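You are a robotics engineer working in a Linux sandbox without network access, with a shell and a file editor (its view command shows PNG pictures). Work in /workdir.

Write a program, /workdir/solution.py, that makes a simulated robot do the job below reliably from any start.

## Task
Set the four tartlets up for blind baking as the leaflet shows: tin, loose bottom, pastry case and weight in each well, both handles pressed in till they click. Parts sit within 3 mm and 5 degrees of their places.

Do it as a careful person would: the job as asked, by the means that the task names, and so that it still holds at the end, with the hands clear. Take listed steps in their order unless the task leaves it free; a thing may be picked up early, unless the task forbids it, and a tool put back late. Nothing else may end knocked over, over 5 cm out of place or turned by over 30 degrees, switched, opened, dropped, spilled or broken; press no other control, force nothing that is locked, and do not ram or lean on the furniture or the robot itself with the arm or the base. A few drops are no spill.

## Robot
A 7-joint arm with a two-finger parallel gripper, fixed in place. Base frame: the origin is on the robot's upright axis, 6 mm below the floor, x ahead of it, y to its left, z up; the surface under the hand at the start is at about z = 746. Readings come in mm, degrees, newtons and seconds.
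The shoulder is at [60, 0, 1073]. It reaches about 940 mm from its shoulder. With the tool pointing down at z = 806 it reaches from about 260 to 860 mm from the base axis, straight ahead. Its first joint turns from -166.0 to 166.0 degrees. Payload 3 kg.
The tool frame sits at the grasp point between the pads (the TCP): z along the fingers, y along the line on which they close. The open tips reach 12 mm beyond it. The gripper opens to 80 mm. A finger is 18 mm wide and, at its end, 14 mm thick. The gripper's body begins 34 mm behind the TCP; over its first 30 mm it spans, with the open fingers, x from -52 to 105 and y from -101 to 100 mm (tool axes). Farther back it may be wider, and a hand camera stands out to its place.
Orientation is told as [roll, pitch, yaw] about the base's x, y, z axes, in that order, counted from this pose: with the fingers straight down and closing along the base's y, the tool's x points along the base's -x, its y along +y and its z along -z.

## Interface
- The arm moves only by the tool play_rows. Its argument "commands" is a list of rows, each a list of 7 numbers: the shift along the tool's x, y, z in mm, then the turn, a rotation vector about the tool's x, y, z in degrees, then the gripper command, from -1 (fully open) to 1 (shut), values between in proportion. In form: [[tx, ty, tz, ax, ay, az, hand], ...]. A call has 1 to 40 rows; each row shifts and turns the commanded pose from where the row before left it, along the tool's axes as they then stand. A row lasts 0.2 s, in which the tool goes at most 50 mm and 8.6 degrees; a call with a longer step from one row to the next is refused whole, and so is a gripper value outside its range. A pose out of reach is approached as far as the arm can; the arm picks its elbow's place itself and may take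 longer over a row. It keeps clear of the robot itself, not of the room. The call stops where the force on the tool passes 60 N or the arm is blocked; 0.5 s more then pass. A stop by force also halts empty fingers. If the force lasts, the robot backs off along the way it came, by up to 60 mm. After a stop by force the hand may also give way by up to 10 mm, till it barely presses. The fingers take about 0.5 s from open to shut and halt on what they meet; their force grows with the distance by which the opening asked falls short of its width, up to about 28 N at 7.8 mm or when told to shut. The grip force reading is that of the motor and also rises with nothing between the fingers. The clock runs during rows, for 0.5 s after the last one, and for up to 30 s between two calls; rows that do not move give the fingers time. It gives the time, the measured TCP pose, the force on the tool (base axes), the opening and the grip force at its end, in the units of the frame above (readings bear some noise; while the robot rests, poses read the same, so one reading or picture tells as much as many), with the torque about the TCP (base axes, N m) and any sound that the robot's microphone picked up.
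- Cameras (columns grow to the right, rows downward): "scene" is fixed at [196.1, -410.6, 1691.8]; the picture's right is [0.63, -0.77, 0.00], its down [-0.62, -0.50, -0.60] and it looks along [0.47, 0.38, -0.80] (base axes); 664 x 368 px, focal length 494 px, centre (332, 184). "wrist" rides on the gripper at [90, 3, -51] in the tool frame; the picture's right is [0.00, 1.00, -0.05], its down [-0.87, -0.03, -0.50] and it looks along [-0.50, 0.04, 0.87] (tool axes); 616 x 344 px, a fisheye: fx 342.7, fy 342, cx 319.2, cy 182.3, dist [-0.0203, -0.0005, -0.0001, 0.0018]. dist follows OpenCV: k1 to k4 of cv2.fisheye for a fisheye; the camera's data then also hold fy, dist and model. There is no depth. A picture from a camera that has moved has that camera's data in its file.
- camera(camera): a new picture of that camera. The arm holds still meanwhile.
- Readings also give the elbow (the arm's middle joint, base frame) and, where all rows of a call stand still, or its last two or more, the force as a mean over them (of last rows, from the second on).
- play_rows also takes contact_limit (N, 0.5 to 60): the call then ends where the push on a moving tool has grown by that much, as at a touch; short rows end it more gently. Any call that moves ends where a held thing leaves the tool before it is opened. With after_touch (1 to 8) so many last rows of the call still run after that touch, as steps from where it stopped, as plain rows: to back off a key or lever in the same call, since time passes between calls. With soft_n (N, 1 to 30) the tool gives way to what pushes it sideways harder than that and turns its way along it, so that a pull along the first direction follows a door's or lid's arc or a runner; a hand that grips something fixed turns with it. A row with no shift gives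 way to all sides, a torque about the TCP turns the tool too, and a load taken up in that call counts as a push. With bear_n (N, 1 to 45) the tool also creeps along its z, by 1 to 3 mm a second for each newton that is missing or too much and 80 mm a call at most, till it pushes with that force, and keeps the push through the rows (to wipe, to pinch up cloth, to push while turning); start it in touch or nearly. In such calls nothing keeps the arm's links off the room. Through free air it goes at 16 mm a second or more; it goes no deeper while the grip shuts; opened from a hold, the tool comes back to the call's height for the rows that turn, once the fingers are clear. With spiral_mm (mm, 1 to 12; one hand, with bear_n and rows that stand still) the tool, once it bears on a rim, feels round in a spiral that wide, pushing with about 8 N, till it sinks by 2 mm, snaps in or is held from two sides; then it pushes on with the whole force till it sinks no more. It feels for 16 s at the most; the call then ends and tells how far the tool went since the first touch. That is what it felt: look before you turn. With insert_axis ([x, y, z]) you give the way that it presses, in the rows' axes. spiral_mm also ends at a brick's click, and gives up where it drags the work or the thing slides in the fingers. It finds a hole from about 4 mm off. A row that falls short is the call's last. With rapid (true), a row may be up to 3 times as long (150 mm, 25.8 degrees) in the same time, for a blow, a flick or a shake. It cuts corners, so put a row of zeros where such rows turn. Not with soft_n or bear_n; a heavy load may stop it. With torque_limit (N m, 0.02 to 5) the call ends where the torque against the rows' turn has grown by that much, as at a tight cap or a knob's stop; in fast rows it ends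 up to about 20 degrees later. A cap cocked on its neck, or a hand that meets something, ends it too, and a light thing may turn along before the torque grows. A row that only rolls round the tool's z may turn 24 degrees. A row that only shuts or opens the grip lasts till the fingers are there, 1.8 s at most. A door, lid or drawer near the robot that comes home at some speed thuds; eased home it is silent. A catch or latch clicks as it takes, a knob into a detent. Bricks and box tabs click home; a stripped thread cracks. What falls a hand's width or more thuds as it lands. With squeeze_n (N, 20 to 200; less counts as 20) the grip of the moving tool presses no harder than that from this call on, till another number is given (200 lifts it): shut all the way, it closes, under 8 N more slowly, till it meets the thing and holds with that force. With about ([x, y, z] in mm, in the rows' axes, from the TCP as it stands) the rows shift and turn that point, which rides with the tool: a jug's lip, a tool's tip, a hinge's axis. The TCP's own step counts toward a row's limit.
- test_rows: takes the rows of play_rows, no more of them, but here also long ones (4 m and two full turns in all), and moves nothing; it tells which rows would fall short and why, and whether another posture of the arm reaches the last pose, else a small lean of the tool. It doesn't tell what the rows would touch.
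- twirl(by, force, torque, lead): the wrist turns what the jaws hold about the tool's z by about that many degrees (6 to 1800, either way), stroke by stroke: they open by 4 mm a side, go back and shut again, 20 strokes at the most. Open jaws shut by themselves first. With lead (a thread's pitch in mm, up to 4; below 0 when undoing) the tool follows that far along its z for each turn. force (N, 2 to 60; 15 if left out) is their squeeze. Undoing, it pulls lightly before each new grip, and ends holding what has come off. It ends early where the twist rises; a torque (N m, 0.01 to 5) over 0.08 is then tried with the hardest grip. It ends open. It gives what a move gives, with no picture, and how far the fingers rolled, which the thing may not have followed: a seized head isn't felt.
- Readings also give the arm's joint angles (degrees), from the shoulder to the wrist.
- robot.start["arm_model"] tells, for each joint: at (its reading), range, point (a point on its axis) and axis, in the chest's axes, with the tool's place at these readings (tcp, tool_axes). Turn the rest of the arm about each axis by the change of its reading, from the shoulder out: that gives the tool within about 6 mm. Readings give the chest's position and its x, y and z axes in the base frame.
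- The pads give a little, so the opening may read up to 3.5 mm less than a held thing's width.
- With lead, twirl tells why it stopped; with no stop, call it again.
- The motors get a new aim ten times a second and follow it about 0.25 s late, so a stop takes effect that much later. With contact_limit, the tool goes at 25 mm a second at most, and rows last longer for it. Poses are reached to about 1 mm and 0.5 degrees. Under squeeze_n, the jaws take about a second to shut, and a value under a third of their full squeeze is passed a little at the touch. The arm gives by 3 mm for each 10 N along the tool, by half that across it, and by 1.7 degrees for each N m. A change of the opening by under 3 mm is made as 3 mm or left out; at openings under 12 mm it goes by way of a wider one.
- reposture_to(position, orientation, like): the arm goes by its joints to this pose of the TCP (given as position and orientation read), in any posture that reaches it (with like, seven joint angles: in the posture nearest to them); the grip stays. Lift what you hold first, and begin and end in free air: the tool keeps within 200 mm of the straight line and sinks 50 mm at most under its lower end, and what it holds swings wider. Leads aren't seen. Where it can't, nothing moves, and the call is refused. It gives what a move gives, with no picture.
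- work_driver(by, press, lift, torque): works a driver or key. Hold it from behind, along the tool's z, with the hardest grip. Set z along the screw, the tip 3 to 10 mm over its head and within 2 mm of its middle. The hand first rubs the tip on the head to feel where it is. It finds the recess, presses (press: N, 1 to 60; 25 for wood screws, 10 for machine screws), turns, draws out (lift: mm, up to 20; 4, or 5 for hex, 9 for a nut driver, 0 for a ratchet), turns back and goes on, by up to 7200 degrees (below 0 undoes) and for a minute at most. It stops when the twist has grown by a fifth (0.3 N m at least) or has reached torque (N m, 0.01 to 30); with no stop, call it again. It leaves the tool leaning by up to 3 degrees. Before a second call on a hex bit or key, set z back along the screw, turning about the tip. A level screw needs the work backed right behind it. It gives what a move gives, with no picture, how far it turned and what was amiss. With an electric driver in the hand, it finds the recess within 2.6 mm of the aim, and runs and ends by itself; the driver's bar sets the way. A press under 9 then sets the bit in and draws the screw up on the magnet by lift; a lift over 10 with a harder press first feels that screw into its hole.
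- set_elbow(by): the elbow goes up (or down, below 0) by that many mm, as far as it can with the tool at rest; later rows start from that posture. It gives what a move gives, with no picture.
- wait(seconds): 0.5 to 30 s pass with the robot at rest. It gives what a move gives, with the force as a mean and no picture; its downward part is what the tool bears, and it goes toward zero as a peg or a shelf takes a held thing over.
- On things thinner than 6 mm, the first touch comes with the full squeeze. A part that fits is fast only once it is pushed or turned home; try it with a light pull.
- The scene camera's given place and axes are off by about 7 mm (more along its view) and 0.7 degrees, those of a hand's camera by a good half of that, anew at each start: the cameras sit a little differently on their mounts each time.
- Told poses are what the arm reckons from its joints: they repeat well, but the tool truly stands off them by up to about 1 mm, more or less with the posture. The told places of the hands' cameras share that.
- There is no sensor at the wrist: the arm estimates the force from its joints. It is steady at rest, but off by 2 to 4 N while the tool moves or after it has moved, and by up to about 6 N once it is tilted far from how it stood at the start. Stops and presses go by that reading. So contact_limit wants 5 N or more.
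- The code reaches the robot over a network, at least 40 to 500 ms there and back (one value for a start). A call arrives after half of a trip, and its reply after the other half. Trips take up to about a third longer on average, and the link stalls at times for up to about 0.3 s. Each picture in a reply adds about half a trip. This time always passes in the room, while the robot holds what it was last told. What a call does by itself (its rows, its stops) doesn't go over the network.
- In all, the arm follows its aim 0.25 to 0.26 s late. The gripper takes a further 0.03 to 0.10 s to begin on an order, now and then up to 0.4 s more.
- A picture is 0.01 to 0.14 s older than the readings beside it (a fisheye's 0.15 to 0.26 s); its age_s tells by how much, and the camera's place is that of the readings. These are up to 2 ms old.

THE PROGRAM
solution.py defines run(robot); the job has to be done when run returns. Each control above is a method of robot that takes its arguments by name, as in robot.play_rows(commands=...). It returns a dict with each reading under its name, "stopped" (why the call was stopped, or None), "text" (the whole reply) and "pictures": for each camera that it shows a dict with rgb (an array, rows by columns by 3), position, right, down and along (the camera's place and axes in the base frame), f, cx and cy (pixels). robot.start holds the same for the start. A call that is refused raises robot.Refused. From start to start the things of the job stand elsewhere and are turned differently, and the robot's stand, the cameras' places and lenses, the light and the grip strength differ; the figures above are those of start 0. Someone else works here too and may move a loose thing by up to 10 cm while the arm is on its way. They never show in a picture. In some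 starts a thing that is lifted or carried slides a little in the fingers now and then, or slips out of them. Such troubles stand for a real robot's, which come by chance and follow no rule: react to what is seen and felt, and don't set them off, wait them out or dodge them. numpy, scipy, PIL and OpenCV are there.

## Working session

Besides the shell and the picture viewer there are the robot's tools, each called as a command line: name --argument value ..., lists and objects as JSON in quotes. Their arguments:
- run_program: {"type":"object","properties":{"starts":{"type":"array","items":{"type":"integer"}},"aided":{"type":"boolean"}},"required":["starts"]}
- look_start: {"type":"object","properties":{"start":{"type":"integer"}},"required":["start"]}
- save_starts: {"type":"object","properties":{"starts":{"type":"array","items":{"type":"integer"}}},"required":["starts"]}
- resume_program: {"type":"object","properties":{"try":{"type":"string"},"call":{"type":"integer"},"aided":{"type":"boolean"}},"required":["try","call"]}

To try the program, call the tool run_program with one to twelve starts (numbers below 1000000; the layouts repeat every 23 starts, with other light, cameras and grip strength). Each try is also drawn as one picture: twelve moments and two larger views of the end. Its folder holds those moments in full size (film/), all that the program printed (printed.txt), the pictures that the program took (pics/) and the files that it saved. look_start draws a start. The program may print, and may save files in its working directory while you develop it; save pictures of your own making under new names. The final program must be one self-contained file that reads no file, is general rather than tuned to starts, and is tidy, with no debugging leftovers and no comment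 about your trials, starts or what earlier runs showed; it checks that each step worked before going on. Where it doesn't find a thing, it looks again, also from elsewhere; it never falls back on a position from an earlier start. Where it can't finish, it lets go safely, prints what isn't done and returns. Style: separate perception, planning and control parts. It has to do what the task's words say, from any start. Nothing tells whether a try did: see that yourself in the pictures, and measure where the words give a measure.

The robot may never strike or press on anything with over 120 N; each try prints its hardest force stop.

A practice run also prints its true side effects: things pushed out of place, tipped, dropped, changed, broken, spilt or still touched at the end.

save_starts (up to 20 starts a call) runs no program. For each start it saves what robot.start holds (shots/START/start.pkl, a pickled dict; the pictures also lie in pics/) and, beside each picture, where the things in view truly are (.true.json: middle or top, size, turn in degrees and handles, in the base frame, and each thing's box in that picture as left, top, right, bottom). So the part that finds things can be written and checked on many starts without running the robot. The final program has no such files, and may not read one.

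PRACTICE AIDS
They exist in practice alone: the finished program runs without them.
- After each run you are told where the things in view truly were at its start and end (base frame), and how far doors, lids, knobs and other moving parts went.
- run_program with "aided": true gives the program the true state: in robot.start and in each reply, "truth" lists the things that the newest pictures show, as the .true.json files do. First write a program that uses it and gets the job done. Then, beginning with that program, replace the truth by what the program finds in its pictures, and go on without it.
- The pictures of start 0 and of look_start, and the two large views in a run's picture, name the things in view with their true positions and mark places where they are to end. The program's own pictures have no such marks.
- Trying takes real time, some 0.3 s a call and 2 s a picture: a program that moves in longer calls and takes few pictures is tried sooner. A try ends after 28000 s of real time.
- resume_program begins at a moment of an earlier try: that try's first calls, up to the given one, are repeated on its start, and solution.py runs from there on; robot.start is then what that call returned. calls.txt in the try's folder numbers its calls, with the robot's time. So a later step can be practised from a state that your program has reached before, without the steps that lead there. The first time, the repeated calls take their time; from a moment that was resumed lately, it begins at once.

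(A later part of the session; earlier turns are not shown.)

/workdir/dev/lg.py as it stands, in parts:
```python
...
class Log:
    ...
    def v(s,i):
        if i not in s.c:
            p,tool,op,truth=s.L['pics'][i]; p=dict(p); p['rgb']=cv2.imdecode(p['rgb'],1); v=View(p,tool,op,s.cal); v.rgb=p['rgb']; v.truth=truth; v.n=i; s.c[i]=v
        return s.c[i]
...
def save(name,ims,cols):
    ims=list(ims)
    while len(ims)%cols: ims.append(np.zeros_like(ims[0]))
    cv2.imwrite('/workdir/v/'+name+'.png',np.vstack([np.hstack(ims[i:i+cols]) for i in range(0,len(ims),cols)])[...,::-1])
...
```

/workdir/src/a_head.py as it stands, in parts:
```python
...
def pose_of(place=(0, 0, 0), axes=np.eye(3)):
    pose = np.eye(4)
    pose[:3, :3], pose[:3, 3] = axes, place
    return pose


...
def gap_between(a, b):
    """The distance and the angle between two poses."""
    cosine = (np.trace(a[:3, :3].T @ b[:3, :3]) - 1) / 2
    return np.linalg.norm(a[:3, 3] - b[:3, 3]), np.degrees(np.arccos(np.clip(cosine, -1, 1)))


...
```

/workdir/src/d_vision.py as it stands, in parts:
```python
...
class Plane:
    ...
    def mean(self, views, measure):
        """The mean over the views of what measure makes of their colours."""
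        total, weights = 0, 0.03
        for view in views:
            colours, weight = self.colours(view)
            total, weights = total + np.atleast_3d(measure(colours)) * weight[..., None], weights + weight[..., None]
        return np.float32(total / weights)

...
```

```bash
cd /workdir; grep -v "^    " runs/016_start152/out.txt | cut -c1-230 | sed -n 20,95p
```

```text
PART <square tin [  67.7 -373.9   -1.4] tilt 0.7 yaw 38.8 s0.62>
  plan direct cost 12.1 w58.0 o73 pick [  66.6 -372.3   10.9] lean 30 tw 129
  refit [30] <square tin [  67.7 -373.9   -1.4] tilt 0.7 yaw 38.8 s0.62> -> <square tin [  66.5 -370.3    2.2] tilt 0.7 yaw 38.9 s1.26> ERR [-0.1 -0.4 -0.7] tilt 0 dyaw 0 
PART <square tin [  66.5 -370.3    2.2] tilt 0.7 yaw 38.9 s1.26>
  plan direct cost 11.7 w58.0 o73 pick [  65.2 -368.7   14.5] lean 31 tw 129
  refit [30, 31] <square tin [  66.5 -370.3    2.2] tilt 0.7 yaw 38.9 s1.26> -> <square tin [  66.4 -370.4    2.5] tilt 0.0 yaw 39.1 s1.19> ERR [-0.2 -0.5 -0.4] tilt 0 dyaw 1 
  inhand 32 <square tin [-37.1  39.   44.2] tilt 0.4 yaw 89.7 s1.27> (array([ 1.2, -0.2, -0.6]), array([0.2, 0.1, 0.3])) ERR [-0.  -0.   1.2] tilt 0 dyaw 0
  tray True [2. 1.] -0.1
  refit [33] <square tin [-36.9  40.1   9.7] tilt 0.0 yaw 89.9 s1.19> -> <square tin [-36.9  39.9   9.8] tilt 0.0 yaw 89.9 s1.31> ERR [ 0.  -1.2 -0.3] tilt 0 dyaw 0 
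PART <square tin [139.7 389.3   0.6] tilt 19.4 yaw -16.3 s0.59>
  plan direct cost 15.3 w58.0 o73 pick [141.1 391.4  12.5] lean 26 tw 169
  refit [34, 35] <square tin [139.7 389.3   0.6] tilt 19.4 yaw -16.3 s0.59> -> <square tin [140.6 389.1  -1.1] tilt 18.7 yaw -15.8 s0.93> ERR [ 0.5 -0.3 -0.3] tilt 19 dyaw -2 
  inhand 36 <square tin [ 40.1 -37.1  44. ] tilt 0.6 yaw 90.2 s1.38> (array([ 0.3, -0. , -0.3]), array([-0.2,  0.1, -0.4])) ERR [-0.1 -0.7  1. ] tilt 1 dyaw 1
  tray True [-0.2  0.1] 0.0
  refit [37] <square tin [ 38.8 -38.9   9.7] tilt 0.0 yaw 90.0 s0.93> -> <square tin [ 38.6 -38.3  10.1] tilt 0.0 yaw 89.7 s1.37> ERR [-0.5 -0.1  0. ] tilt 0 dyaw 0 
PART <round tin [  89.4 -156.6    1.7] tilt 0.0 yaw -10.7 s0.74>
  plan direct cost 3.5 w57.9 o73 pick [  89.4 -156.6   14.6] lean 0 tw 4
  refit [38] <round tin [  89.4 -156.6    1.7] tilt 0.0 yaw -10.7 s0.74> -> <round tin [  90.  -156.9    2.8] tilt 0.0 yaw -10.7 s1.08> ERR [-0.2 -0.4 -0.3] tilt 0 dyaw 0 
  inhand 39 <round tin [38.7 37.9 44. ] tilt 0.2 yaw 44.9 s1.33> (array([ 0.2, -0.4, -0.4]), array([ 0.5, -0. ,  0. ])) ERR [ 0.7 -1.2  1. ] tilt 0 dyaw -0
  tray True [3.1 0.3] -0.2
  refit [40] <round tin [42.3 39.1  9.7] tilt 0.0 yaw 44.8 s1.08> -> <round tin [41.9 39.9 10.7] tilt 0.0 yaw 44.7 s1.24> ERR [0.5 0.3 0.6] tilt 0 dyaw 0 
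PART <round tin [-38.8 189.4   2.8] tilt 0.0 yaw -10.4 s0.68>
  plan direct cost 3.9 w57.9 o73 pick [-38.3 189.   15.6] lean 10 tw 140
  refit [41] <round tin [-38.8 189.4   2.8] tilt 0.0 yaw -10.4 s0.68> -> <round tin [-36.6 190.9   3.3] tilt 0.0 yaw -10.3 s1.16> ERR [-0.4  0.3  0.2] tilt 0 dyaw -0 
  inhand 42 <round tin [-35.3 -38.8  41.3] tilt 0.3 yaw 149.8 s1.41> (array([ 0.1, -0.1,  0.3]), array([0.2, 0.1, 0.1])) ERR [-1.  -0.2  0.2] tilt 0 dyaw 0
  tray True [-0.7  2.1] -0.6
  refit [43] <round tin [-40.1 -36.5   9.7] tilt 0.0 yaw 149.4 s1.16> -> <round tin [-39.2 -37.7   9.7] tilt 0.0 yaw 149.5 s1.29> ERR [-0.  -0.8 -0.3] tilt 0 dyaw 0 
PART <square bottom [-111.2  173.8    6.7] tilt 0.0 yaw -1.9 s0.72>
  plan direct cost 4.2 w41.0 o56 pick [-109.8  173.8   14.6] lean 10 tw 178
  refit [44] <square bottom [-111.2  173.8    6.7] tilt 0.0 yaw -1.9 s0.72> -> <square bottom [-108.9  174.4    6.5] tilt 0.0 yaw -3.5 s0.98> ERR [-0.5 -0.1  0.4] tilt 0 dyaw 0 
  inhand 45 <square bottom [-33.2  40.7  44.1] tilt 39.3 yaw -179.3 s0.95> (array([0.6, 0. , 0.3]), array([ 0.3, 39.2, -1.4])) ERR [5.5 0.4 1.1] tilt 0 dyaw 1
Trying again: there is no room to put the square bottom down.
  refit [46] <square bottom [-32.4  41.8  24.9] tilt 39.3 yaw -179.2 s0.98> -> None ERR [ 3.   0.6 21.9] tilt 0 dyaw 2 [-0.4 -0.8  3.6  6.2]
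REVIEW [-32.4  41.8  24.9] ()
  tray True [0.8 0.7] 0.1
  refit [47, 49, 48] <square bottom [-31.4  40.   24.9] tilt 39.3 yaw -178.6 s0.98> -> None ERR [ 4.3 -1.  21.9] tilt 0 dyaw 3 [ 0.1 -0.2  8.   1.8]
  refit [47, 49, 48] <square tin [-38.2  39.4   9.8] tilt 0.0 yaw 90.1 s1.31> -> None ERR [-2.2 -1.9 -0.3] tilt 0 dyaw 1 [ 0.2  0.1 14.3  0.5]
  FIND [50, 51, 52] ['round bottom', 'round weight', 'square tin'] ['<square bottom [-36.6  41.3   4.1] tilt 0.0 yaw -0.8 s1.04>ERR [-1.  -0.8  1.1] tilt 0 dyaw 1']
  FIND [50, 51, 52] ['round bottom', 'round weight', 'square tin'] []
  refit [57, 58, 59] <square case [  -7.3 -174.9    3.2] tilt 0.0 yaw 13.7 s1.00> -> <square case [  -8.1 -174.2    3.8] tilt 0.0 yaw 14.2 s0.91> ERR [-1.5 -1.4 -0.2] tilt 0 dyaw 1 
  refit [58, 57, 56] <round case [  48.6 -280.1    3.5] tilt 0.0 yaw -10.1 s0.87> -> <round case [  48.7 -279.4    3.7] tilt 0.0 yaw -9.6 s0.89> ERR [-1.3 -0.3 -0.3] tilt 0 dyaw -0 
  refit [56, 53, 57] <handle [-226.1   58.8   -3. ] tilt 99.2 yaw 57.8 s0.83> -> <handle [-225.    52.2   -3.5] tilt 90.0 yaw 59.2 s0.69>  
  refit [55, 52, 54] <square case [ 53.2 169.9   4.8] tilt 0.0 yaw -18.0 s0.76> -> <square case [ 54.2 170.2   3.9] tilt 0.0 yaw -15.6 s1.08> ERR [-1.4 -0.3 -0.2] tilt 0 dyaw -0 
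  refit [50, 52, 55] <round tin [39.4 40.5 10.7] tilt 0.0 yaw 45.1 s1.24> -> <round tin [40.2 39.9 10.6] tilt 0.0 yaw 45.0 s1.04> ERR [-1.2 -0.1  0.5] tilt 0 dyaw 0 
  refit [55, 54, 52] <round case [ 85.4 243.9   4.4] tilt 0.0 yaw -10.3 s0.70> -> <round case [ 86.5 245.3   4.2] tilt 0.0 yaw -10.9 s1.03> ERR [-1.4  0.4  0. ] tilt 0 dyaw -0 
  refit [50, 51, 57] <round tin [-37.3 -39.5   9.7] tilt 0.0 yaw 150.1 s1.29> -> <round tin [-39.7 -37.9  10.8] tilt 0.0 yaw 150.4 s0.93> ERR [-0.5 -1.2  0.7] tilt 0 dyaw -0 
  refit [59, 52] <square weight [ -57.2 -361.3   16.9] tilt 4.8 yaw 29.2 s0.71> -> <square weight [ -54.5 -362.8    9.9] tilt 1.6 yaw 30.3 s0.91> ERR [-0.4 -0.3 -1.1] tilt 0 dyaw -0 
  refit [54, 55, 53] <square bottom [-11.7 263.    6.3] tilt 0.0 yaw 8.1 s0.70> -> <square bottom [-11.  263.2   6.3] tilt 0.0 yaw 8.5 s0.69> ERR [-1.4 -0.8  0.1] tilt 0 dyaw 0 
  refit [59, 56, 52] <handle [-205.6 -328.    -7.5] tilt 78.2 yaw 76.2 s0.68> -> <handle [-205.  -329.4    1.5] tilt 91.4 yaw 75.9 s0.87>  
  refit [56, 51, 59] <round weight [-135.9 -122.    10.8] tilt 0.0 yaw -10.9 s0.61> -> <round weight [-135.4 -122.2   11.3] tilt 0.0 yaw -10.3 s0.59> ERR [ 0.9 -1.6  0.3] tilt 0 dyaw 0 
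  refit [58, 59, 56] <square weight [ -45.3 -274.3   10.8] tilt 0.0 yaw 7.0 s0.59> -> <square weight [ -45.7 -274.3   10.8] tilt 0.0 yaw 6.4 s0.58> ERR [-2.   0.4 -0.2] tilt 0 dyaw 1 
  refit [50, 57, 51] <square tin [ 39.6 -37.7  10.1] tilt 0.0 yaw 89.7 s1.37> -> <square tin [ 38.4 -38.7  10.2] tilt 0.0 yaw 89.3 s0.89> ERR [-0.6 -0.6  0.2] tilt 0 dyaw -0 
  refit [54, 53, 51] <round bottom [-15.1 350.5   6.3] tilt 0.0 yaw -10.6 s0.55> -> <round bottom [-14.5 351.2   6.2] tilt 0.0 yaw -10.6 s0.76> ERR [-2.1 -0.1  0. ] tilt 0 dyaw -0 
  refit [50, 52, 51] <square bottom [-36.6  41.3   4.1] tilt 0.0 yaw -0.8 s1.04> -> <square bottom [-36.6  41.3   4.3] tilt 0.0 yaw -0.8 s1.05> ERR [-1.  -0.8  1.3] tilt 0 dyaw 1 
  FIND [50, 51, 52, 53, 54, 55, 56, 57, 58] ['round bottom', 'round weight', 'square tin'] ['<round weight [-217.1  -66.3   -0.3] tilt 0.0 yaw -10.3 s0.66>ERR [ 0.3 -1.6  0.7] tilt 0 dyaw -0', '<round bottom [-106.1  257.8    6.1]
  FIND [50, 51, 52, 53, 54, 55, 56, 57, 58] ['round bottom', 'square tin'] ['<round bottom [-106.6  258.7    5.8] tilt 0.0 yaw -10.6 s0.70>ERR [-1.6  0.2 -0.3] tilt 0 dyaw -0', '<square tin [-213.8 -312.8    4.1] tilt 29.4 yaw -11
PART <square bottom [-36.6  41.3   4.3] tilt 0.0 yaw -0.8 s1.05>
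Trying again: there is no room to take the square bottom.
REVIEW [-36.6  41.3   4.3] ()
  tray True [ 0.3 -0.8] -0.2
  refit [60, 62, 61] <square bottom [-36.9  40.    4.3] tilt 0.0 yaw -1.0 s1.05> -> <square bottom [-36.3  39.5   1.9] tilt 1.3 yaw -1.0 s0.89> ERR [-0.3 -2.4 -1.2] tilt 0 dyaw 1 
PART <square bottom [-36.3  39.5   1.9] tilt 1.3 yaw -1.0 s0.89>
Trying again: there is no room to take the square bottom.
REVIEW [-36.3  39.5   1.9] ()
  tray True [0.9 1.6] -0.0
  refit [65, 63, 64] <square bottom [-35.9  41.8   1.9] tilt 1.3 yaw -0.9 s0.89> -> <square bottom [-35.7  42.    1.9] tilt 0.0 yaw -0.8 s0.96> ERR [-0.2  0.1 -1.2] tilt 0 dyaw 1 
PART <square bottom [-35.7  42.    1.9] tilt 0.0 yaw -0.8 s0.96>
Trying again: there is no room to take the square bottom.
REVIEW [-35.7  42.    1.9] ()
  tray True [0.7 0.1] -0.2
  refit [66, 68, 67] <square bottom [-35.7  40.5   1.9] tilt 0.0 yaw -0.9 s0.96> -> <square bottom [-36.5  41.1   4.8] tilt 0.8 yaw -0.5 s0.97> ERR [-0.8 -0.8  1.7] tilt 0 dyaw 1 
PART <square bottom [-36.5  41.1   4.8] tilt 0.8 yaw -0.5 s0.97>
Trying again: there is no room to take the square bottom.
REVIEW [-36.5  41.1   4.8] ()
  tray True [1.4 0.4] -0.1
  refit [71, 69, 70] <square bottom [-35.9  41.5   4.8] tilt 0.8 yaw -0.5 s0.97> -> <square bottom [-36.1  41.5   5. ] tilt 0.0 yaw -0.1 s0.97> ERR [-0.5 -0.4  2. ] tilt 0 dyaw 2 
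```

```bash
cd /workdir && grep -H SURVEY runs/016_*/out.txt | cut -c1-200; grep -v "^    " runs/016_start152/out.txt | cut -c1-130 | sed -n 1,19p; cd dev; cat > t40.py <<'EOF'
from lg import *
L=Log('016_start152')
save('a',[L.v(i).rgb for i in (17,20,44,45,46,48)],2)
EOF
python3 t40.py
```

```text
runs/016_start115/out.txt:SURVEY [708.5  36.6 764.5] 0.6041309391956691 [ 2.  -2.4  2.6] 0.024741203186858317 18 1249 cpu 19.178554047
runs/016_start131/out.txt:SURVEY [696.1  77.6 753.4] 0.5307714200885201 [ 2.   1.9 -3.2] -0.7147309152831183 18 875 cpu 18.999670734
runs/016_start139/out.txt:SURVEY [724.8  76.  761.9] 0.6560644197224382 [2.9 4.2 1.2] 0.0664043559539394 18 638 cpu 18.764884325
runs/016_start140/out.txt:SURVEY [700.6  81.2 764.1] 0.5205359706884212 [1.5 0.9 2.8] 0.011967566429549778 18 403 cpu 92.207804328
runs/016_start143/out.txt:SURVEY [651.2 275.2 753.1] 0.5587850972282379 [ 4.9 -2.  -5.2] -0.07003606730397008 18 949 cpu 20.354435856
runs/016_start144/out.txt:SURVEY [687.8  50.7 754.8] 0.5642957889997315 [1.8 0.2 3.7] 0.5143194863835651 18 585 cpu 49.89552852
runs/016_start145/out.txt:SURVEY [688.  -34.6 764.7] 0.6176801966292679 [3.6 0.3 2.4] -0.12541780510716735 18 207 cpu 18.20546323
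runs/016_start147/out.txt:SURVEY [ 689.  -114.3  767. ] 0.5851333168918589 [ 3.8 -0.7 -3.6] 0.47218900032054495 18 545 cpu 19.501529814
runs/016_start148/out.txt:SURVEY [717.7 -84.6 759.7] 0.613929438604393 [-2.9 -2.3 -4.2] 0.3658118086990096 18 0 cpu 31.782583981
runs/016_start149/out.txt:SURVEY [665.8 -95.9 768.1] 0.6502169057621533 [-1.2  0.7  4.3] -0.1757138929615077 18 997 cpu 19.206558995
runs/016_start151/out.txt:SURVEY [691.1 -49.8 755.4] 0.6426401271244914 [ 3.1 -2.   3.9] -0.37649021464653404 18 874 cpu 19.256890439
runs/016_start152/out.txt:SURVEY [704.6 -12.6 748.9] 0.5569968963995162 [-0.7 -2.   1.7] -0.2506739011078055 16 821 cpu 189.958228886
  FIND [1, 2, 3, 4, 5, 6, 7, 8, 9] ['round tin', 'round bottom', 'round case'] 13
  FIND [1, 2, 3, 4, 5, 6, 7, 8, 9] ['round bottom', 'round weight', 'square tin'] 8
SURVEY [704.6 -12.6 748.9] 0.5569968963995162 [-0.7 -2.   1.7] -0.2506739011078055 16 821 cpu 189.958228886
   <square case [  -7.3 -174.9    3.2] tilt 0.0 yaw 13.7 s1.00>
   <round case [  48.6 -280.1    3.5] tilt 0.0 yaw -10.1 s0.87>
   <handle [-226.1   58.8   -3. ] tilt 99.2 yaw 57.8 s0.83>
   <square case [ 53.2 169.9   4.8] tilt 0.0 yaw -18.0 s0.76>
   <round tin [  89.4 -156.6    1.7] tilt 0.0 yaw -10.7 s0.74>
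   <square bottom [-111.2  173.8    6.7] tilt 0.0 yaw -1.9 s0.72>
   <round case [ 85.4 243.9   4.4] tilt 0.0 yaw -10.3 s0.70>
   <round tin [-38.8 189.4   2.8] tilt 0.0 yaw -10.4 s0.68>
   <square weight [ -57.2 -361.3   16.9] tilt 4.8 yaw 29.2 s0.71>
   <square bottom [-11.7 263.    6.3] tilt 0.0 yaw 8.1 s0.70>
   <handle [-205.6 -328.    -7.5] tilt 78.2 yaw 76.2 s0.68>
   <square tin [  67.7 -373.9   -1.4] tilt 0.7 yaw 38.8 s0.62>
   <round weight [-135.9 -122.    10.8] tilt 0.0 yaw -10.9 s0.61>
   <square weight [ -45.3 -274.3   10.8] tilt 0.0 yaw 7.0 s0.59>
   <square tin [139.7 389.3   0.6] tilt 19.4 yaw -16.3 s0.59>
   <round bottom [-15.1 350.5   6.3] tilt 0.0 yaw -10.6 s0.55>
```

View /workdir/v/a.png

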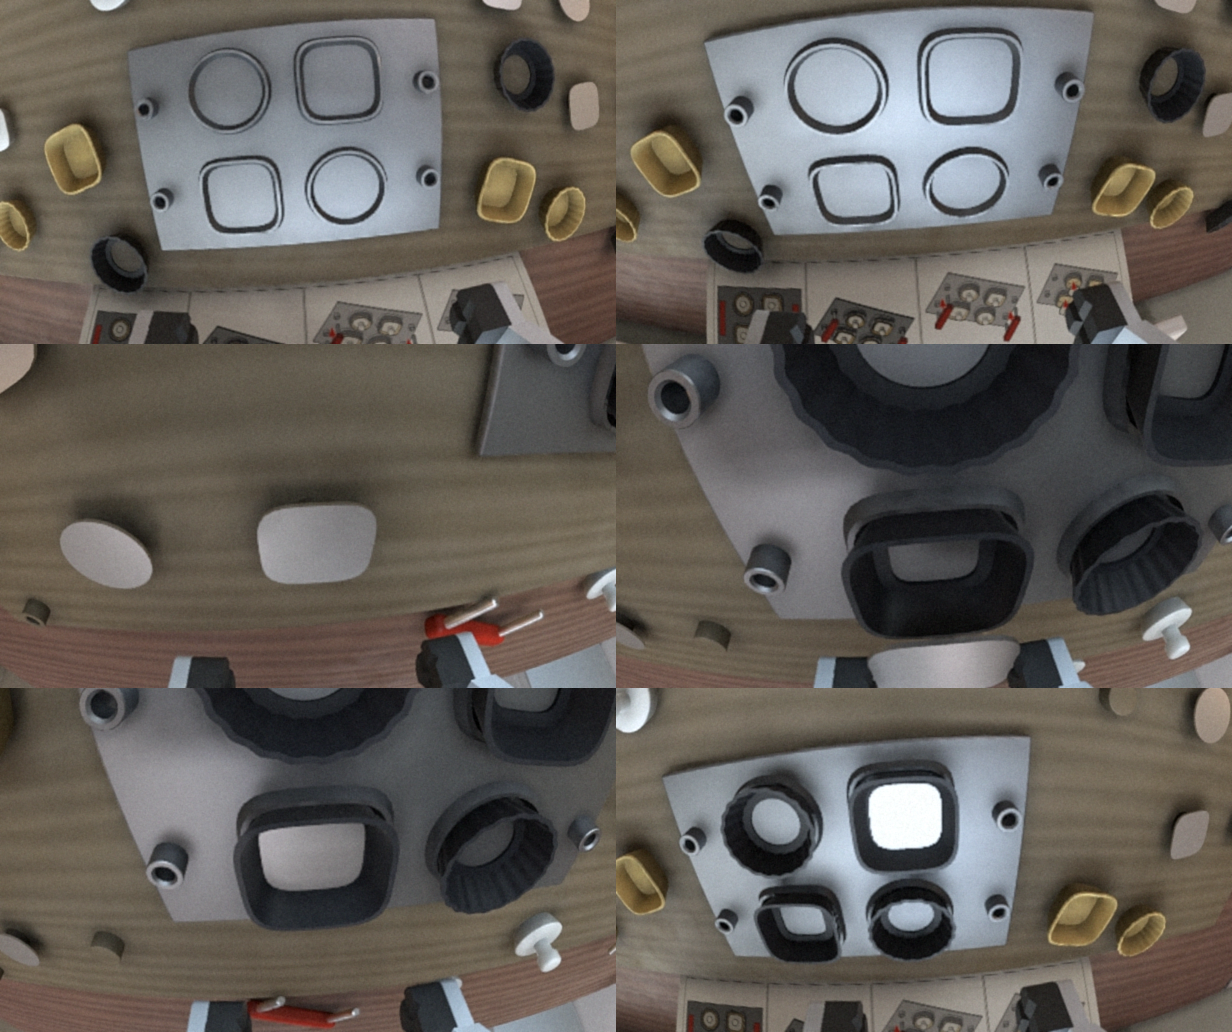

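```bash
cd /workdir && head -30 runs/016_start152/calls.txt | cut -c1-150; cd dev; cat > t41.py <<'EOF'
from lg import *
import re
for r in sorted(glob.glob('/workdir/runs/016_*')):
    n=r.split('/')[-1]; L=Log(n)
    ages=[p[0].get('age_s') for p in L.L['pics']]
    st=L.states[0]
    print(n,[k for k in L.L['pics'][3][0]][:0],'age',np.round(np.percentile(ages[1:],[0,50,100]),2),'sup',np.round(np.percentile([p[2] for p in st['parts']],[0,50,100]),2))
EOF
python3 t41.py
```

```text
1 1.2 s play_rows
2 3.0 s play_rows
3 3.0 s camera
4 4.7 s play_rows
5 4.8 s camera
6 6.6 s play_rows
7 6.7 s camera
8 8.3 s play_rows
9 8.4 s camera
10 10.1 s play_rows
11 10.2 s camera
12 11.9 s play_rows
13 11.9 s camera
14 12.8 s play_rows
15 14.8 s play_rows
16 14.9 s camera
17 16.7 s play_rows
18 16.8 s camera
19 18.5 s play_rows
20 18.6 s camera
21 20.3 s play_rows
22 20.3 s camera
23 22.2 s play_rows
24 22.4 s camera
25 24.8 s play_rows
26 26.7 s play_rows
27 26.8 s camera
28 28.6 s play_rows
29 28.6 s camera
30 30.7 s play_rows
016_start115 [] age [0.18 0.2  0.22] sup [0.72 0.92 1.08]
016_start131 [] age [0.19 0.2  0.22] sup [0.65 0.81 0.98]
016_start139 [] age [0.2  0.22 0.24] sup [0.96 1.11 1.37]
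016_start140 [] age [0.16 0.18 0.2 ] sup [0.62 0.77 1.07]
016_start143 [] age [0.19 0.21 0.23] sup [0.68 0.95 1.15]
016_start144 [] age [0.21 0.23 0.25] sup [0.56 0.76 1.23]
016_start145 [] age [0.22 0.23 0.25] sup [0.82 1.06 1.23]
016_start147 [] age [0.17 0.18 0.2 ] sup [0.87 1.03 1.28]
016_start148 [] age [0.18 0.2  0.22] sup [0.63 0.85 1.2 ]
016_start149 [] age [0.17 0.19 0.21] sup [0.84 1.01 1.27]
016_start151 [] age [0.16 0.18 0.19] sup [0.65 0.96 1.19]
016_start152 [] age [0.23 0.25 0.26] sup [0.55 0.7  1.  ]
```

```bash
cd /workdir/dev; cat > t41.py <<'EOF'
from lg import *
import re
for r in sorted(glob.glob('/workdir/runs/016_*')):
    n=r.split('/')[-1]; L=Log(n)
    C=[l.split() for l in open(r+'/calls.txt')]
    lat=np.median([float(b[1])-float(a[1]) for a,b in zip(C,C[1:]) if b[3]=='camera'][:60]); lat=np.mean([x for x in [float(b[1])-float(a[1]) for a,b in zip(C,C[1:]) if b[3]=='camera'] if x<lat+.15])
    def told(p): return pose_of(p['position'],Rotation.from_matrix(np.array([p['right'],p['down'],p['along']],float).T).as_matrix())
    P=L.L['pics']; c0=inverse(P[0][1])@told(P[0][0])
    d=np.array([gap_between(p[1]@c0,told(p[0])) for p in P[1:]])
    st=L.states[0]
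    print(n,'camcall %.2f'%lat,'age %.2f'%P[5][0]['age_s'],'pose gap',np.round(np.percentile(d,[50,90,100],axis=0).T,2).tolist(),'sup',np.round(np.percentile([p[2] for p in st['parts']],[0,50,100]),2))
EOF
python3 t41.py; grep "^    t" ../runs/016_start152/out.txt | head -8 | cut -c1-150
```

```text
016_start115 camcall 0.19 age 0.20 pose gap [[0.49, 0.92, 1.75], [0.13, 0.2, 0.29]] sup [0.72 0.92 1.08]
016_start131 camcall 0.06 age 0.22 pose gap [[0.4, 0.68, 0.91], [0.1, 0.15, 0.21]] sup [0.65 0.81 0.98]
016_start139 camcall 0.42 age 0.22 pose gap [[0.64, 1.0, 1.83], [0.11, 0.24, 0.45]] sup [0.96 1.11 1.37]
016_start140 camcall 0.05 age 0.18 pose gap [[0.42, 0.64, 1.5], [0.09, 0.14, 0.23]] sup [0.62 0.77 1.07]
016_start143 camcall 0.40 age 0.22 pose gap [[0.55, 0.9, 1.7], [0.14, 0.24, 0.51]] sup [0.68 0.95 1.15]
016_start144 camcall 0.05 age 0.23 pose gap [[0.52, 0.75, 1.16], [0.09, 0.17, 0.25]] sup [0.56 0.76 1.23]
016_start145 camcall 0.35 age 0.22 pose gap [[0.56, 1.01, 1.67], [0.14, 0.24, 0.4]] sup [0.82 1.06 1.23]
016_start147 camcall 0.17 age 0.20 pose gap [[0.45, 0.78, 1.33], [0.09, 0.16, 0.38]] sup [0.87 1.03 1.28]
016_start148 camcall 0.32 age 0.18 pose gap [[0.5, 0.97, 1.53], [0.12, 0.21, 0.54]] sup [0.63 0.85 1.2 ]
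016_start149 camcall 0.22 age 0.17 pose gap [[0.59, 0.97, 1.49], [0.12, 0.25, 0.36]] sup [0.84 1.01 1.27]
016_start151 camcall 0.15 age 0.18 pose gap [[0.52, 0.99, 1.91], [0.14, 0.31, 0.43]] sup [0.65 0.96 1.19]
016_start152 camcall 0.09 age 0.23 pose gap [[0.39, 0.75, 1.24], [0.11, 0.19, 0.36]] sup [0.55 0.7  1.  ]
    t1 n3 [ 357.2 -275.6 1141.2] lean 0 tw -0 e0.7/0.1 F[-0.6, -2.3, -1.3] w79.9 g0.0    
    t3 n5 [ 362.  -473.1 1140.2] lean 23 tw 0 e0.5/0.3 F[-1.5, -1.2, -0.4] w79.9 g0.1  q[-9,13,-47,95,-8,89,-55] el40  
    t5 n5 [ 361.5 -280.4 1140. ] lean 23 tw -0 e0.8/0.6 F[-0.4, -1.1, 0.0] w79.9 g0.0  q[3,-18,-35,122,-20,93,-25] el60  
    t7 n5 [ 361.5  -89.5 1141.7] lean 23 tw 0 e1.3/0.5 F[-0.2, -0.7, -1.0] w79.9 g0.0  q[8,-30,-18,134,-10,98,-5] el60  
    t8 n5 [ 361.9  103.6 1141.1] lean 23 tw 0 e0.8/0.4 F[0.1, -2.5, -1.4] w79.9 g0.0  q[18,-28,-3,134,5,95,15] el9  
    t10 n5 [ 363.3  295.7 1141.3] lean 23 tw -0 e1.9/0.4 F[0.2, -2.2, -0.4] w79.9 g0.0  q[25,-13,10,121,16,90,33] el13  
    t12 n5 [ 361.6  486.3 1141.1] lean 23 tw -0 e0.9/0.2 F[-0.5, -0.9, -0.6] w79.9 g0.1  q[33,10,19,94,15,88,51] el15  
    t13 n1 [ 362.1  485.6 1157.2] lean 23 tw -0 e1.0/0.1 F[-1.0, -0.6, -0.8] w79.9 g0.0    
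```

```bash
cd /workdir; grep -v "^    " runs/016_start144/out.txt | cut -c1-200 > /tmp/o.txt; grep -n "weight" /tmp/o.txt | head -8; n=$(grep -n "PART <.* weight" /tmp/o.txt | head -1 | cut -d: -f1); sed -n "$n,\$p" /tmp/o.txt | grep -v "refit.*> -> <" | head -70
```

```text
11:   <square weight [ -56.7 -258.5    9.9] tilt 0.0 yaw 16.3 s0.78>
12:   <round weight [ -54.5 -359.2    9.5] tilt 0.0 yaw 0.0 s0.76>
16:   <square weight [-166.7 -288.7   11.3] tilt 0.0 yaw -33.7 s0.71>
18:   <round weight [-189.6 -218.5   10.7] tilt 0.0 yaw -0.8 s0.67>
110:PART <square weight [ -56.7 -258.5    9.9] tilt 0.0 yaw 16.3 s0.78>
112:  refit [77] <square weight [ -56.7 -258.5    9.9] tilt 0.0 yaw 16.3 s0.78> -> <square weight [ -56.9 -260.2   11.3] tilt 0.0 yaw 16.4 s1.20> ERR [-0.3  0.1  0.2] tilt 0 dyaw -0 
113:  inhand 78 <square weight [ 39.2 -40.6  50.2] tilt 1.1 yaw -0.3 s0.69> (array([ 0.5, -0.1,  0.5]), array([ 1.1, -0. ,  0.4])) ERR [-1.7  0.4  1. ] tilt 0 dyaw 0
115:  refit [79] <square weight [ 39.8 -40.7  24.3] tilt 0.0 yaw -0.4 s1.20> -> <square weight [ 38.5 -40.   24.3] tilt 0.0 yaw 0.4 s1.22> ERR [-2.4  0.   0.1] tilt 0 dyaw -0 
PART <square weight [ -56.7 -258.5    9.9] tilt 0.0 yaw 16.3 s0.78>
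  plan direct cost 3.0 w16.6 o32 pick [ -56.7 -258.5   24.1] lean 0 tw 16
  inhand 78 <square weight [ 39.2 -40.6  50.2] tilt 1.1 yaw -0.3 s0.69> (array([ 0.5, -0.1,  0.5]), array([ 1.1, -0. ,  0.4])) ERR [-1.7  0.4  1. ] tilt 0 dyaw 0
  tray True [ 1.1 -1.4] -0.4
PART <square weight [-166.7 -288.7   11.3] tilt 0.0 yaw -33.7 s0.71>
  plan direct cost 6.6 w16.6 o32 pick [-166.4 -288.9   25.5] lean 10 tw 146
  refit [80] <square weight [-166.7 -288.7   11.3] tilt 0.0 yaw -33.7 s0.71> -> None ERR [1.2 1.9 0.1] tilt 0 dyaw 1 [-0.1  0.2 20.6  0.5]
Trying again: the square weight isn't where it was.
REVIEW [-166.7 -288.7   11.3] ()
PART <round weight [-189.6 -218.5   10.7] tilt 0.0 yaw -0.8 s0.67>
  plan direct cost 6.9 w16.6 o32 pick [-188.9 -218.7   24.8] lean 20 tw 164
  refit [84] <round weight [-189.6 -218.5   10.7] tilt 0.0 yaw -0.8 s0.67> -> None ERR [ 0.8  1.9 -0.6] tilt 0 dyaw -0 [-0.   0.2 19.3  0.5]
Trying again: the round weight isn't where it was.
REVIEW [-189.6 -218.5   10.7] ()
PART <round weight [ -54.5 -359.2    9.5] tilt 0.0 yaw 0.0 s0.76>
  plan direct cost 3.8 w16.6 o32 pick [ -54.5 -359.2   23.8] lean 0 tw -45
  inhand 89 <round weight [-39.7 -37.5  52.6] tilt 3.9 yaw -42.9 s0.83> (array([ 3.9, -0.3, -1.1]), array([ 0.7, -3.8, -2.5])) ERR [-2.6  2.   2.4] tilt 0 dyaw 0
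  tray True [ 1.6 -0.3] -0.6
PART <square weight [-168.2 -290.    10.6] tilt 0.0 yaw -34.2 s0.91>
  plan direct cost 6.7 w16.6 o32 pick [-167.9 -290.2   24.8] lean 10 tw 146
  refit [91] <square weight [-168.2 -290.    10.6] tilt 0.0 yaw -34.2 s0.91> -> None ERR [-0.3  0.6 -0.6] tilt 0 dyaw 0 [-0.1  0.1 20.6  0.7]
Trying again: the square weight isn't where it was.
REVIEW [-168.2 -290.    10.6] ()
PART <round weight [-190.1 -219.7   10.3] tilt 0.0 yaw -0.8 s0.79>
  plan direct cost 8.0 w16.6 o32 pick [-189.6 -220.1   24.4] lean 20 tw 149
  refit [95] <round weight [-190.1 -219.7   10.3] tilt 0.0 yaw -0.8 s0.79> -> None ERR [ 0.2  0.7 -1. ] tilt 0 dyaw -0 [-0.   0.2 19.   0.6]
Trying again: the round weight isn't where it was.
REVIEW [-190.1 -219.7   10.3] ()
PART <square weight [-168.5 -290.3   10.9] tilt 0.0 yaw -34.3 s0.82>
  plan direct cost 6.7 w16.6 o32 pick [-168.2 -290.5   25.1] lean 10 tw 146
  refit [99] <square weight [-168.5 -290.3   10.9] tilt 0.0 yaw -34.3 s0.82> -> None ERR [-0.6  0.3 -0.3] tilt 0 dyaw 0 [-0.1  0.1 20.8  0.7]
Trying again: the square weight isn't where it was.
REVIEW [-168.5 -290.3   10.9] ()
PART <round weight [-190.7 -220.6   10.1] tilt 0.0 yaw -0.8 s0.86>
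  plan direct cost 8.0 w16.6 o32 pick [-190.1 -220.9   24.2] lean 20 tw 149
  refit [103] <round weight [-190.7 -220.6   10.1] tilt 0.0 yaw -0.8 s0.86> -> None ERR [-0.3 -0.2 -1.2] tilt 0 dyaw -0 [-0.1  0.2 18.5  0.7]
Trying again: the round weight isn't where it was.
REVIEW [-190.7 -220.6   10.1] ()
PART <square weight [-167.9 -290.    11. ] tilt 0.0 yaw -34.7 s0.80>
  plan direct cost 6.7 w16.6 o32 pick [-167.6 -290.2   25.2] lean 10 tw 145
  refit [107] <square weight [-167.9 -290.    11. ] tilt 0.0 yaw -34.7 s0.80> -> None ERR [-0.   0.6 -0.3] tilt 0 dyaw -0 [-0.1  0.1 21.2  0.7]
Trying again: the square weight isn't where it was.
REVIEW [-167.9 -290.    11. ] ()
PART <round weight [-191.1 -220.     9.9] tilt 0.0 yaw -0.8 s0.85>
  plan direct cost 8.0 w16.6 o32 pick [-190.6 -220.3   24. ] lean 20 tw 149
  refit [111] <round weight [-191.1 -220.     9.9] tilt 0.0 yaw -0.8 s0.85> -> None ERR [-0.8  0.4 -1.4] tilt 0 dyaw -0 [-0.   0.2 18.7  0.8]
Trying again: the round weight isn't where it was.
REVIEW [-191.1 -220.     9.9] ()
  refit [117, 118, 116] <square bottom [-37.4  39.8   3.2] tilt 0.0 yaw 0.2 s1.00> -> None ERR [-0.8  2.2  0.9] tilt 0 dyaw -0 [ 1.2  3.8 11.2  1.4]
  FIND [115, 116, 117, 118, 119, 120, 121] ['square bottom'] []
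  FIND [115, 116, 117, 118, 119, 120, 121] ['square bottom'] []
PART <square case [-37.5  37.6  10.4] tilt 0.9 yaw -0.7 s1.20>
Trying again: there is no room to take the square case.
REVIEW [-37.5  37.6  10.4] ()
  tray True [ 0.2 -1.7] -0.3
  FIND [125, 126, 127] ['square bottom'] []
  FIND [125, 126, 127] ['square bottom'] []
  FIND [125, 126, 127, 128, 129, 130, 131, 132, 133] ['square bottom'] []
  FIND [125, 126, 127, 128, 129, 130, 131, 132, 133] ['square bottom'] []
PART <square case [-38.3  37.6  13.4] tilt 0.0 yaw 0.3 s1.12>
  plan PARK cost 9.4 w52.0 o60 pick [-38.3  38.7  31.9] lean 10 tw 90
  inhand 136 <square case [-137.8   -0.7   44.5] tilt 4.1 yaw -0.0 s1.26> (array([ 2.2, -0.1, -1.2]), array([-0.1, -4.2, -0.2])) ERR [-0.9 -1.   2.2] tilt 0 dyaw 0
  refit [140, 141, 139] <square tin [-36.9  37.8   7.1] tilt 7.9 yaw -92.3 s1.09> -> None ERR [-0.4  0.2 -2.1] tilt 0 dyaw -3 [ 0.  -0.   8.6  1.2]
  FIND [138, 139, 140, 141, 142, 143, 144] ['square tin', 'square bottom'] ['<square bottom [-37.   37.9   2.3] tilt 9.5 yaw 0.5 s0.77>ERR [-0.4  0.4  0.1] tilt 0 dyaw -0']
  FIND [138, 139, 140, 141, 142, 143, 144] ['square tin'] ['<square tin [-37.6  49.9  23.6] tilt 124.8 yaw 2.1 s0.70>ERR [-1.1 12.4 14.3] tilt 0 dyaw 2']
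PART <square tin [-37.6  49.9  23.6] tilt 124.8 yaw 2.1 s0.70>
  plan PARK cost 59.7 w58.0 o63 pick [-37.3  43.   22.5] lean 6 tw 92
  refit [145, 146] <square tin [-37.6  49.9  23.6] tilt 124.8 yaw 2.1 s0.70> -> None ERR [-1.1 12.4 14.3] tilt 0 dyaw 2 [-0.3 -0.4  4.5  1.6]
Trying again: the square tin isn't where it was.
REVIEW [-37.6  49.9  23.6] ()
```

```bash
cd /workdir && cat > dev/ctx.sh <<'EOF'
#!/bin/bash
# ctx.sh RUN [before] [after]
grep -v "^    " /workdir/runs/$1/out.txt | grep -v "^  tray True" | sed -E 's/refit (\[[^]]*\]) <[^>]*> ->/refit \1 ->/; s/array//g; s/  +/ /g' | cut -c1-190 | grep -B${2:-3} -A${3:-5} "^Trying"
EOF
chmod +x dev/ctx.sh; for s in 148 151; do echo == $s; dev/ctx.sh 016_start$s 3 5; done
```

```text
== 148
 plan direct cost 1.8 w58.0 o73 pick [ -57.9 -165.6 15.5] lean 0 tw -18
 refit [30] -> <square tin [ -58.3 -164.8 3.2] tilt 0.0 yaw 71.9 s1.04> ERR [ 0.1 0.2 -0.1] tilt 0 dyaw 0 
 inhand 31 <square tin [ 31.8 -39.2 48.3] tilt 39.4 yaw 0.6 s1.60> (([-1.7, 0. , -2.4]), ([ 0.2, 39.8, -0.6])) ERR [-6.2 -0.1 5.1] tilt 0 dyaw 1
Trying again: there is no room to put the square tin down.
 inhand 32 <square tin [-136.9 -14.4 47.7] tilt 24.6 yaw 90.1 s1.35> (([1. , 0.5, 2.1]), ([ -0.6, -39.4, -0.1])) ERR [-0. -1.5 0.3] tilt 25 dyaw 1
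 inhand 33 <square tin [-137.6 -19.2 42.3] tilt 0.4 yaw 89.3 s1.33> (([ 0.2, -0.1, -0.2]), ([ 0.3, -0.1, 0.6])) ERR [-0.2 -1.2 0.9] tilt 0 dyaw 1
 refit [34] -> <square tin [-135.9 -19.6 3.2] tilt 0.0 yaw 89.9 s1.30> ERR [-0.6 -0.8 -0.2] tilt 0 dyaw 0 
PART <square tin [113.2 233.6 2.7] tilt 0.1 yaw 28.6 s0.82>
 plan direct cost 11.8 w58.0 o73 pick [112.5 234.8 15.3] lean 20 tw -61
--
PART <square case [ 113. -381. 3.5] tilt 0.0 yaw -2.6 s0.79>
 plan PARK cost 21.7 w58.0 o73 pick [ 111. -378.3 18.6] lean 31 tw 107
 refit [72] -> <square case [ 112.2 -381.9 3.8] tilt 0.0 yaw -2.1 s1.28> ERR [-0.9 -0.8 0.6] tilt 0 dyaw 0 
Trying again: the square case slipped out.
REVIEW [ 106.4 -384.6 41.7] ()
 FIND [76, 77, 78] ['square case'] ['<square case [ 112.6 -380.5 3.5] tilt 0.0 yaw -1.2 s1.25>ERR [-0.4 -0.4 0.3] tilt 0 dyaw 0']
PART <square case [ 112.6 -380.5 3.5] tilt 0.0 yaw -1.2 s1.25>
 plan PARK cost 17.8 w55.5 o71 pick [ 108.4 -381.2 18.1] lean 40 tw -171
 refit [79] -> <square case [ 112.9 -381.1 3.8] tilt 0.0 yaw -1.1 s1.34> ERR [-0.1 -1. 0.6] tilt 0 dyaw 0 
--
PART <round case [ 85.8 164.4 2.8] tilt 0.0 yaw 6.4 s1.20>
 plan direct cost 2.7 w51.9 o67 pick [ 85.8 164.4 18.9] lean 0 tw -9
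 refit [88] -> None ERR [ 37.5 -47.9 -0.5] tilt 0 dyaw -0 [1.2 2. 9.9 0.2]
Trying again: the round case isn't where it was.
REVIEW [ 85.8 164.4 2.8] ()
 refit [89, 91, 90] -> None ERR [ 37.5 -47.9 -0.5] tilt 0 dyaw -0 [1.4 2.2 8.5 0.3]
 FIND [92, 93, 94] ['round case'] ['<round case [ 42.9 207.8 3.9] tilt 0.0 yaw 5.9 s1.25>ERR [-0.3 -0. 0.6] tilt 0 dyaw 0']
PART <round case [ 42.9 207.8 3.9] tilt 0.0 yaw 5.9 s1.25>
 plan direct cost 2.9 w51.9 o67 pick [ 42.9 207.8 20. ] lean 0 tw -54
== 151
 plan direct cost 1.6 w58.0 o73 pick [ 64. -171.1 15.7] lean 0 tw 29
 refit [30] -> <square tin [ 64.4 -171. 2.7] tilt 0.0 yaw 29.5 s1.16> ERR [0.1 1. 0.1] tilt 0 dyaw 0 
 inhand 31 <square tin [ 32.9 -38.8 46.9] tilt 39.3 yaw -1.9 s1.58> (([-1.2, 0. , -1.7]), ([-0.3, 39.3, 1.5])) ERR [-7.1 0.4 4.3] tilt 0 dyaw -2
Trying again: there is no room to put the square tin down.
 inhand 32 <square tin [-142.6 4.9 49.1] tilt 9.2 yaw 136.8 s1.50> (([0. , 0.2, 1.2]), ([ -0.2, -39.2, -2. ])) ERR [-0.5 0.5 0.4] tilt 9 dyaw 1
 inhand 33 <square tin [-136.7 0.3 42.2] tilt 0.7 yaw 135.0 s1.43> (([ 0.3, -0.2, 0.4]), ([ 0.2, -0.1, 0.2])) ERR [ 0.4 -0.1 0.6] tilt 1 dyaw -0
 STRANGER [33] ['round weight', 'square bottom'] ['<square bottom [-45. 25.4 12.9] tilt 0.0 yaw -0.2 s0.67>ERR [ 68.2 -143.3 6.3] tilt 0 dyaw 1']
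 refit [34] -> <square tin [-138.1 -0.1 2.8] tilt 0.0 yaw 134.5 s1.32> ERR [-1. 0.5 0.2] tilt 0 dyaw 0 
PART <square tin [ 75.2 262.2 0.8] tilt 0.0 yaw -0.0 s0.97>
--
PART <square bottom [-20.1 261.3 5.3] tilt 0.0 yaw 16.0 s0.89>
 plan direct cost 4.5 w41.0 o56 pick [-20.1 261.3 13.3] lean 0 tw 16
 refit [50] -> <square bottom [-19.4 261.4 5.2] tilt 0.0 yaw 16.0 s1.01> ERR [ 0.4 0.6 -1.4] tilt 0 dyaw -0 
Trying again: the arm was stopped on its way.
REVIEW [ 7.3 129.1 38.1] ()
 FIND [54, 55, 56] ['square bottom'] ['<square bottom [ 2.9 201.6 -5.3] tilt 0.0 yaw 21.7 s0.90>ERR [-0.5 0.8 0.2] tilt 0 dyaw -0']
PART <square bottom [ 2.9 201.6 -5.3] tilt 0.0 yaw 21.7 s0.90>
 plan direct cost 10.4 w41.0 o56 pick [ 2.9 201.6 6.7] lean 0 tw 22
 refit [57] -> <square bottom [ 2.7 201.1 -5.9] tilt 0.0 yaw 22.6 s1.00> ERR [-0.7 0.3 -0.5] tilt 0 dyaw 0 
```

```bash
cd /workdir && for s in 131 115 140; do echo == $s; dev/ctx.sh 016_start$s 2 4; done
```

```text
== 131
 plan direct cost 5.1 w57.9 o73 pick [ 52.7 260.7 16.2] lean 10 tw 37
 refit [39] -> <round tin [ 55. 260. 2.4] tilt 0.1 yaw 7.1 s1.35> ERR [-0.6 -0.8 -0. ] tilt 0 dyaw 0 
Trying again: the round tin slipped out.
REVIEW [ 55.3 259.7 42.3] ()
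 FIND [43, 44, 45] ['round tin'] ['<round tin [ 49.4 252.9 0.8] tilt 0.1 yaw 6.4 s0.81>ERR [-0. -0. -1.7] tilt 0 dyaw -0']
PART <round tin [ 49.4 252.9 0.8] tilt 0.1 yaw 6.4 s0.81>
 plan direct cost 4.5 w57.9 o73 pick [ 49. 252.4 13.6] lean 10 tw 51
--
 plan direct cost 6.3 w40.9 o56 pick [-99.9 170.7 13.1] lean 20 tw -173
 refit [64] -> <round bottom [-101.6 170.4 5.4] tilt 0.1 yaw 7.5 s0.91> ERR [ 1.6 -0.2 -0.2] tilt 0 dyaw -0 
Trying again: the arm was stopped on its way.
REVIEW [-14.4 88. 53.5] ()
 FIND [68, 69, 70] ['round bottom'] ['<round bottom [ 30.6 155.6 -7.6] tilt 0.1 yaw 7.5 s0.94>ERR [-0.3 0.9 -1.1] tilt 0 dyaw 0']
PART <round bottom [ 30.6 155.6 -7.6] tilt 0.1 yaw 7.5 s0.94>
Trying again: there is no room to take the round bottom.
REVIEW [ 30.6 155.6 -7.6] ()
 refit [71, 73, 72] -> <round bottom [ 30.7 155.1 -6.3] tilt 0.1 yaw 7.4 s0.69> ERR [-0.3 0.4 0.2] tilt 0 dyaw 0 
PART <round bottom [-112.6 258.3 6.3] tilt 0.1 yaw 7.5 s0.67>
 plan direct cost 10.7 w40.9 o56 pick [-108.9 256.8 13.2] lean 30 tw -23
--
 refit [76] -> <round bottom [39.5 39.8 3. ] tilt 0.1 yaw -90.1 s1.14> ERR [-0.5 2. 0.4] tilt 0 dyaw 0 
PART <round bottom [ 30.7 155.1 -6.3] tilt 0.1 yaw 7.5 s0.69>
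Trying again: there is no room to take the round bottom.
REVIEW [ 30.7 155.1 -6.3] ()
 refit [77, 79, 78] -> <round bottom [ 30.1 155.3 -6.4] tilt 0.1 yaw 7.4 s0.96> ERR [-0.9 0.7 0.1] tilt 0 dyaw 0 
PART <round bottom [ 30.1 155.3 -6.4] tilt 0.1 yaw 7.5 s0.96>
Trying again: there is no room to take the round bottom.
REVIEW [ 30.1 155.3 -6.4] ()
 refit [80, 82, 81] -> <round bottom [ 30.2 155. -5.9] tilt 0.1 yaw 7.5 s0.67> ERR [-0.8 0.4 0.6] tilt 0 dyaw 0 
PART <round bottom [ 30.2 155. -5.9] tilt 0.1 yaw 7.5 s0.67>
 plan direct cost 10.2 w40.9 o56 pick [ 30.2 155. 6.1] lean 0 tw -53
 refit [83] -> <round bottom [ 32.3 155.5 -5.7] tilt 0.1 yaw 7.5 s0.96> ERR [1.4 0.6 0.9] tilt 0 dyaw 0 
Trying again: the arm was stopped on its way.
REVIEW [-20.1 11.4 38.2] ()
 refit [86, 85, 84] -> <square bottom [-40.1 39.6 1.7] tilt 0.1 yaw -178.0 s0.75> ERR [-0.5 0.1 -0.9] tilt 0 dyaw 1 
 FIND [87, 88, 89] ['round bottom'] ['<round bottom [-7.1 49.4 14.6] tilt 0.1 yaw 7.5 s0.62>ERR [ 0.5 0.5 -5. ] tilt 0 dyaw -0']
 FIND [87, 88, 89] ['round bottom'] ['<round bottom [-7.6 49.1 17.3] tilt 2.6 yaw 7.5 s0.91>ERR [-0.1 0.3 -2.3] tilt 0 dyaw 0']
--
 plan direct cost 149.5 w5.9 o21 pick [-33.7 109.7 27.3] lean 62 tw 89
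 refit [148] -> <handle [ 1.9 100.5 27.2] tilt 6.4 yaw 0.7 s1.37> 
Trying again: the hand fell short of a pose.
REVIEW [-0.4 -0.7 -0.1] (110,)
 refit [151, 150, 149] -> <handle [ -0.1 101. 27. ] tilt 0.1 yaw 0.2 s0.85> 
 refit [149, 150, 151] -> <round weight [-37.6 -38.4 23.1] tilt 0.1 yaw 0.9 s0.91> ERR [-0.2 0.5 -1.6] tilt 0 dyaw -0 
 refit [150, 151] -> <handle [ 0.8 -100.8 25. ] tilt 0.1 yaw -179.9 s0.87> 
== 115
 plan direct cost 6.0 w52.0 o67 pick [ 46.6 251.9 20.3] lean 10 tw 43
 refit [60] -> None ERR [38.4 40.8 0.9] tilt 0 dyaw 1 [1.4 2.3 9.7 0.6]
Trying again: the square case isn't where it was.
REVIEW [ 47.4 252.6 4.3] ()
 refit [61, 63, 62] -> None ERR [38.4 40.8 0.9] tilt 0 dyaw 1 [ 1.2 1.9 10.8 0.6]
 FIND [64, 65, 66] ['square case'] ['<square case [ 16. 207.1 3.5] tilt 0.0 yaw 41.4 s1.26>ERR [0.3 0.7 0.1] tilt 0 dyaw -1']
PART <square case [ 16. 207.1 3.5] tilt 0.0 yaw 41.4 s1.26>
--
 refit [72, 70, 71] -> <square bottom [-37.8 40.5 3.1] tilt 0.0 yaw 90.6 s0.80> ERR [1.4 1.4 0.6] tilt 0 dyaw 2 
PART <square case [-36.2 39.6 11.7] tilt 3.5 yaw -0.1 s1.33>
Trying again: there is no room to take the square case.
REVIEW [-36.2 39.6 11.7] ()
 refit [75, 73, 74] -> <square bottom [-37.7 40.5 2.6] tilt 2.7 yaw 86.4 s0.86> ERR [1.5 1.4 0.1] tilt 0 dyaw -3 
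 refit [73, 75, 74] -> <square case [-39.3 39.1 12.8] tilt 0.0 yaw -0.4 s1.11> ERR [ 0.7 0.3 -0.7] tilt 0 dyaw -0 
PART <square case [ 87.7 -392.2 4.2] tilt 0.0 yaw 31.0 s0.83>
--
 plan direct cost 44.2 w51.9 o67 pick [ 63.1 349. 17.9] lean 50 tw -96
 refit [82] -> <round case [ 62.7 354.9 3.8] tilt 0.0 yaw 9.1 s1.18> ERR [-0.6 0.5 0.4] tilt 0 dyaw 0 
Trying again: the round case slipped out.
REVIEW [ 62.8 354.9 43.3] ()
 FIND [86, 87, 88] ['round case'] ['<round case [ 63. 354.9 3.7] tilt 0.0 yaw 8.8 s1.06>ERR [0.6 0.5 0.3] tilt 0 dyaw 0']
PART <round case [ 63. 354.9 3.7] tilt 0.0 yaw 8.8 s1.06>
 plan direct cost 44.3 w51.9 o67 pick [ 62.4 350. 17.5] lean 50 tw -96
== 140
 refit [119, 121, 120] -> <square weight [ 39.4 -38.7 24.4] tilt 0.0 yaw -88.1 s0.76> ERR [1.1 0.6 0.5] tilt 0 dyaw -1 
PART <handle [ 1.2 101.2 23.4] tilt 2.9 yaw 0.4 s1.11>
Trying again: there is no room to take the handle.
REVIEW [ 1.2 101.2 23.4] ()
 refit [124, 122, 123] -> <handle [ -0.1 100.5 29.3] tilt 0.1 yaw -0.0 s1.03> 
PART <handle [ 1.7 -106.1 22. ] tilt 3.4 yaw 178.4 s0.90>
 plan PARK cost 38.1 w5.9 o21 pick [ -33.3 -111.8 26.7] lean 62 tw -93
--
 plan direct cost 9.6 w5.9 o21 pick [ -33.5 -108.7 27.2] lean 61 tw -89
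 refit [125, 126] -> <handle [ 0.8 -101.3 25.9] tilt 3.2 yaw 179.8 s1.37> 
Trying again: the hand fell short of a pose.
REVIEW [0.5 0.5 0.1] (110,)
 refit [127, 128, 129] -> <handle [ 1. -102. 28.8] tilt 4.5 yaw -179.4 s1.02> 
 refit [129, 128, 127] -> <handle [-0.1 99.3 29. ] tilt 0.0 yaw 0.2 s0.94> 
 refit [129, 127, 128] -> <round weight [39.1 38. 25.3] tilt 0.0 yaw -45.5 s0.98> ERR [ 0.6 -0.7 1.4] tilt 0 dyaw -0 
```

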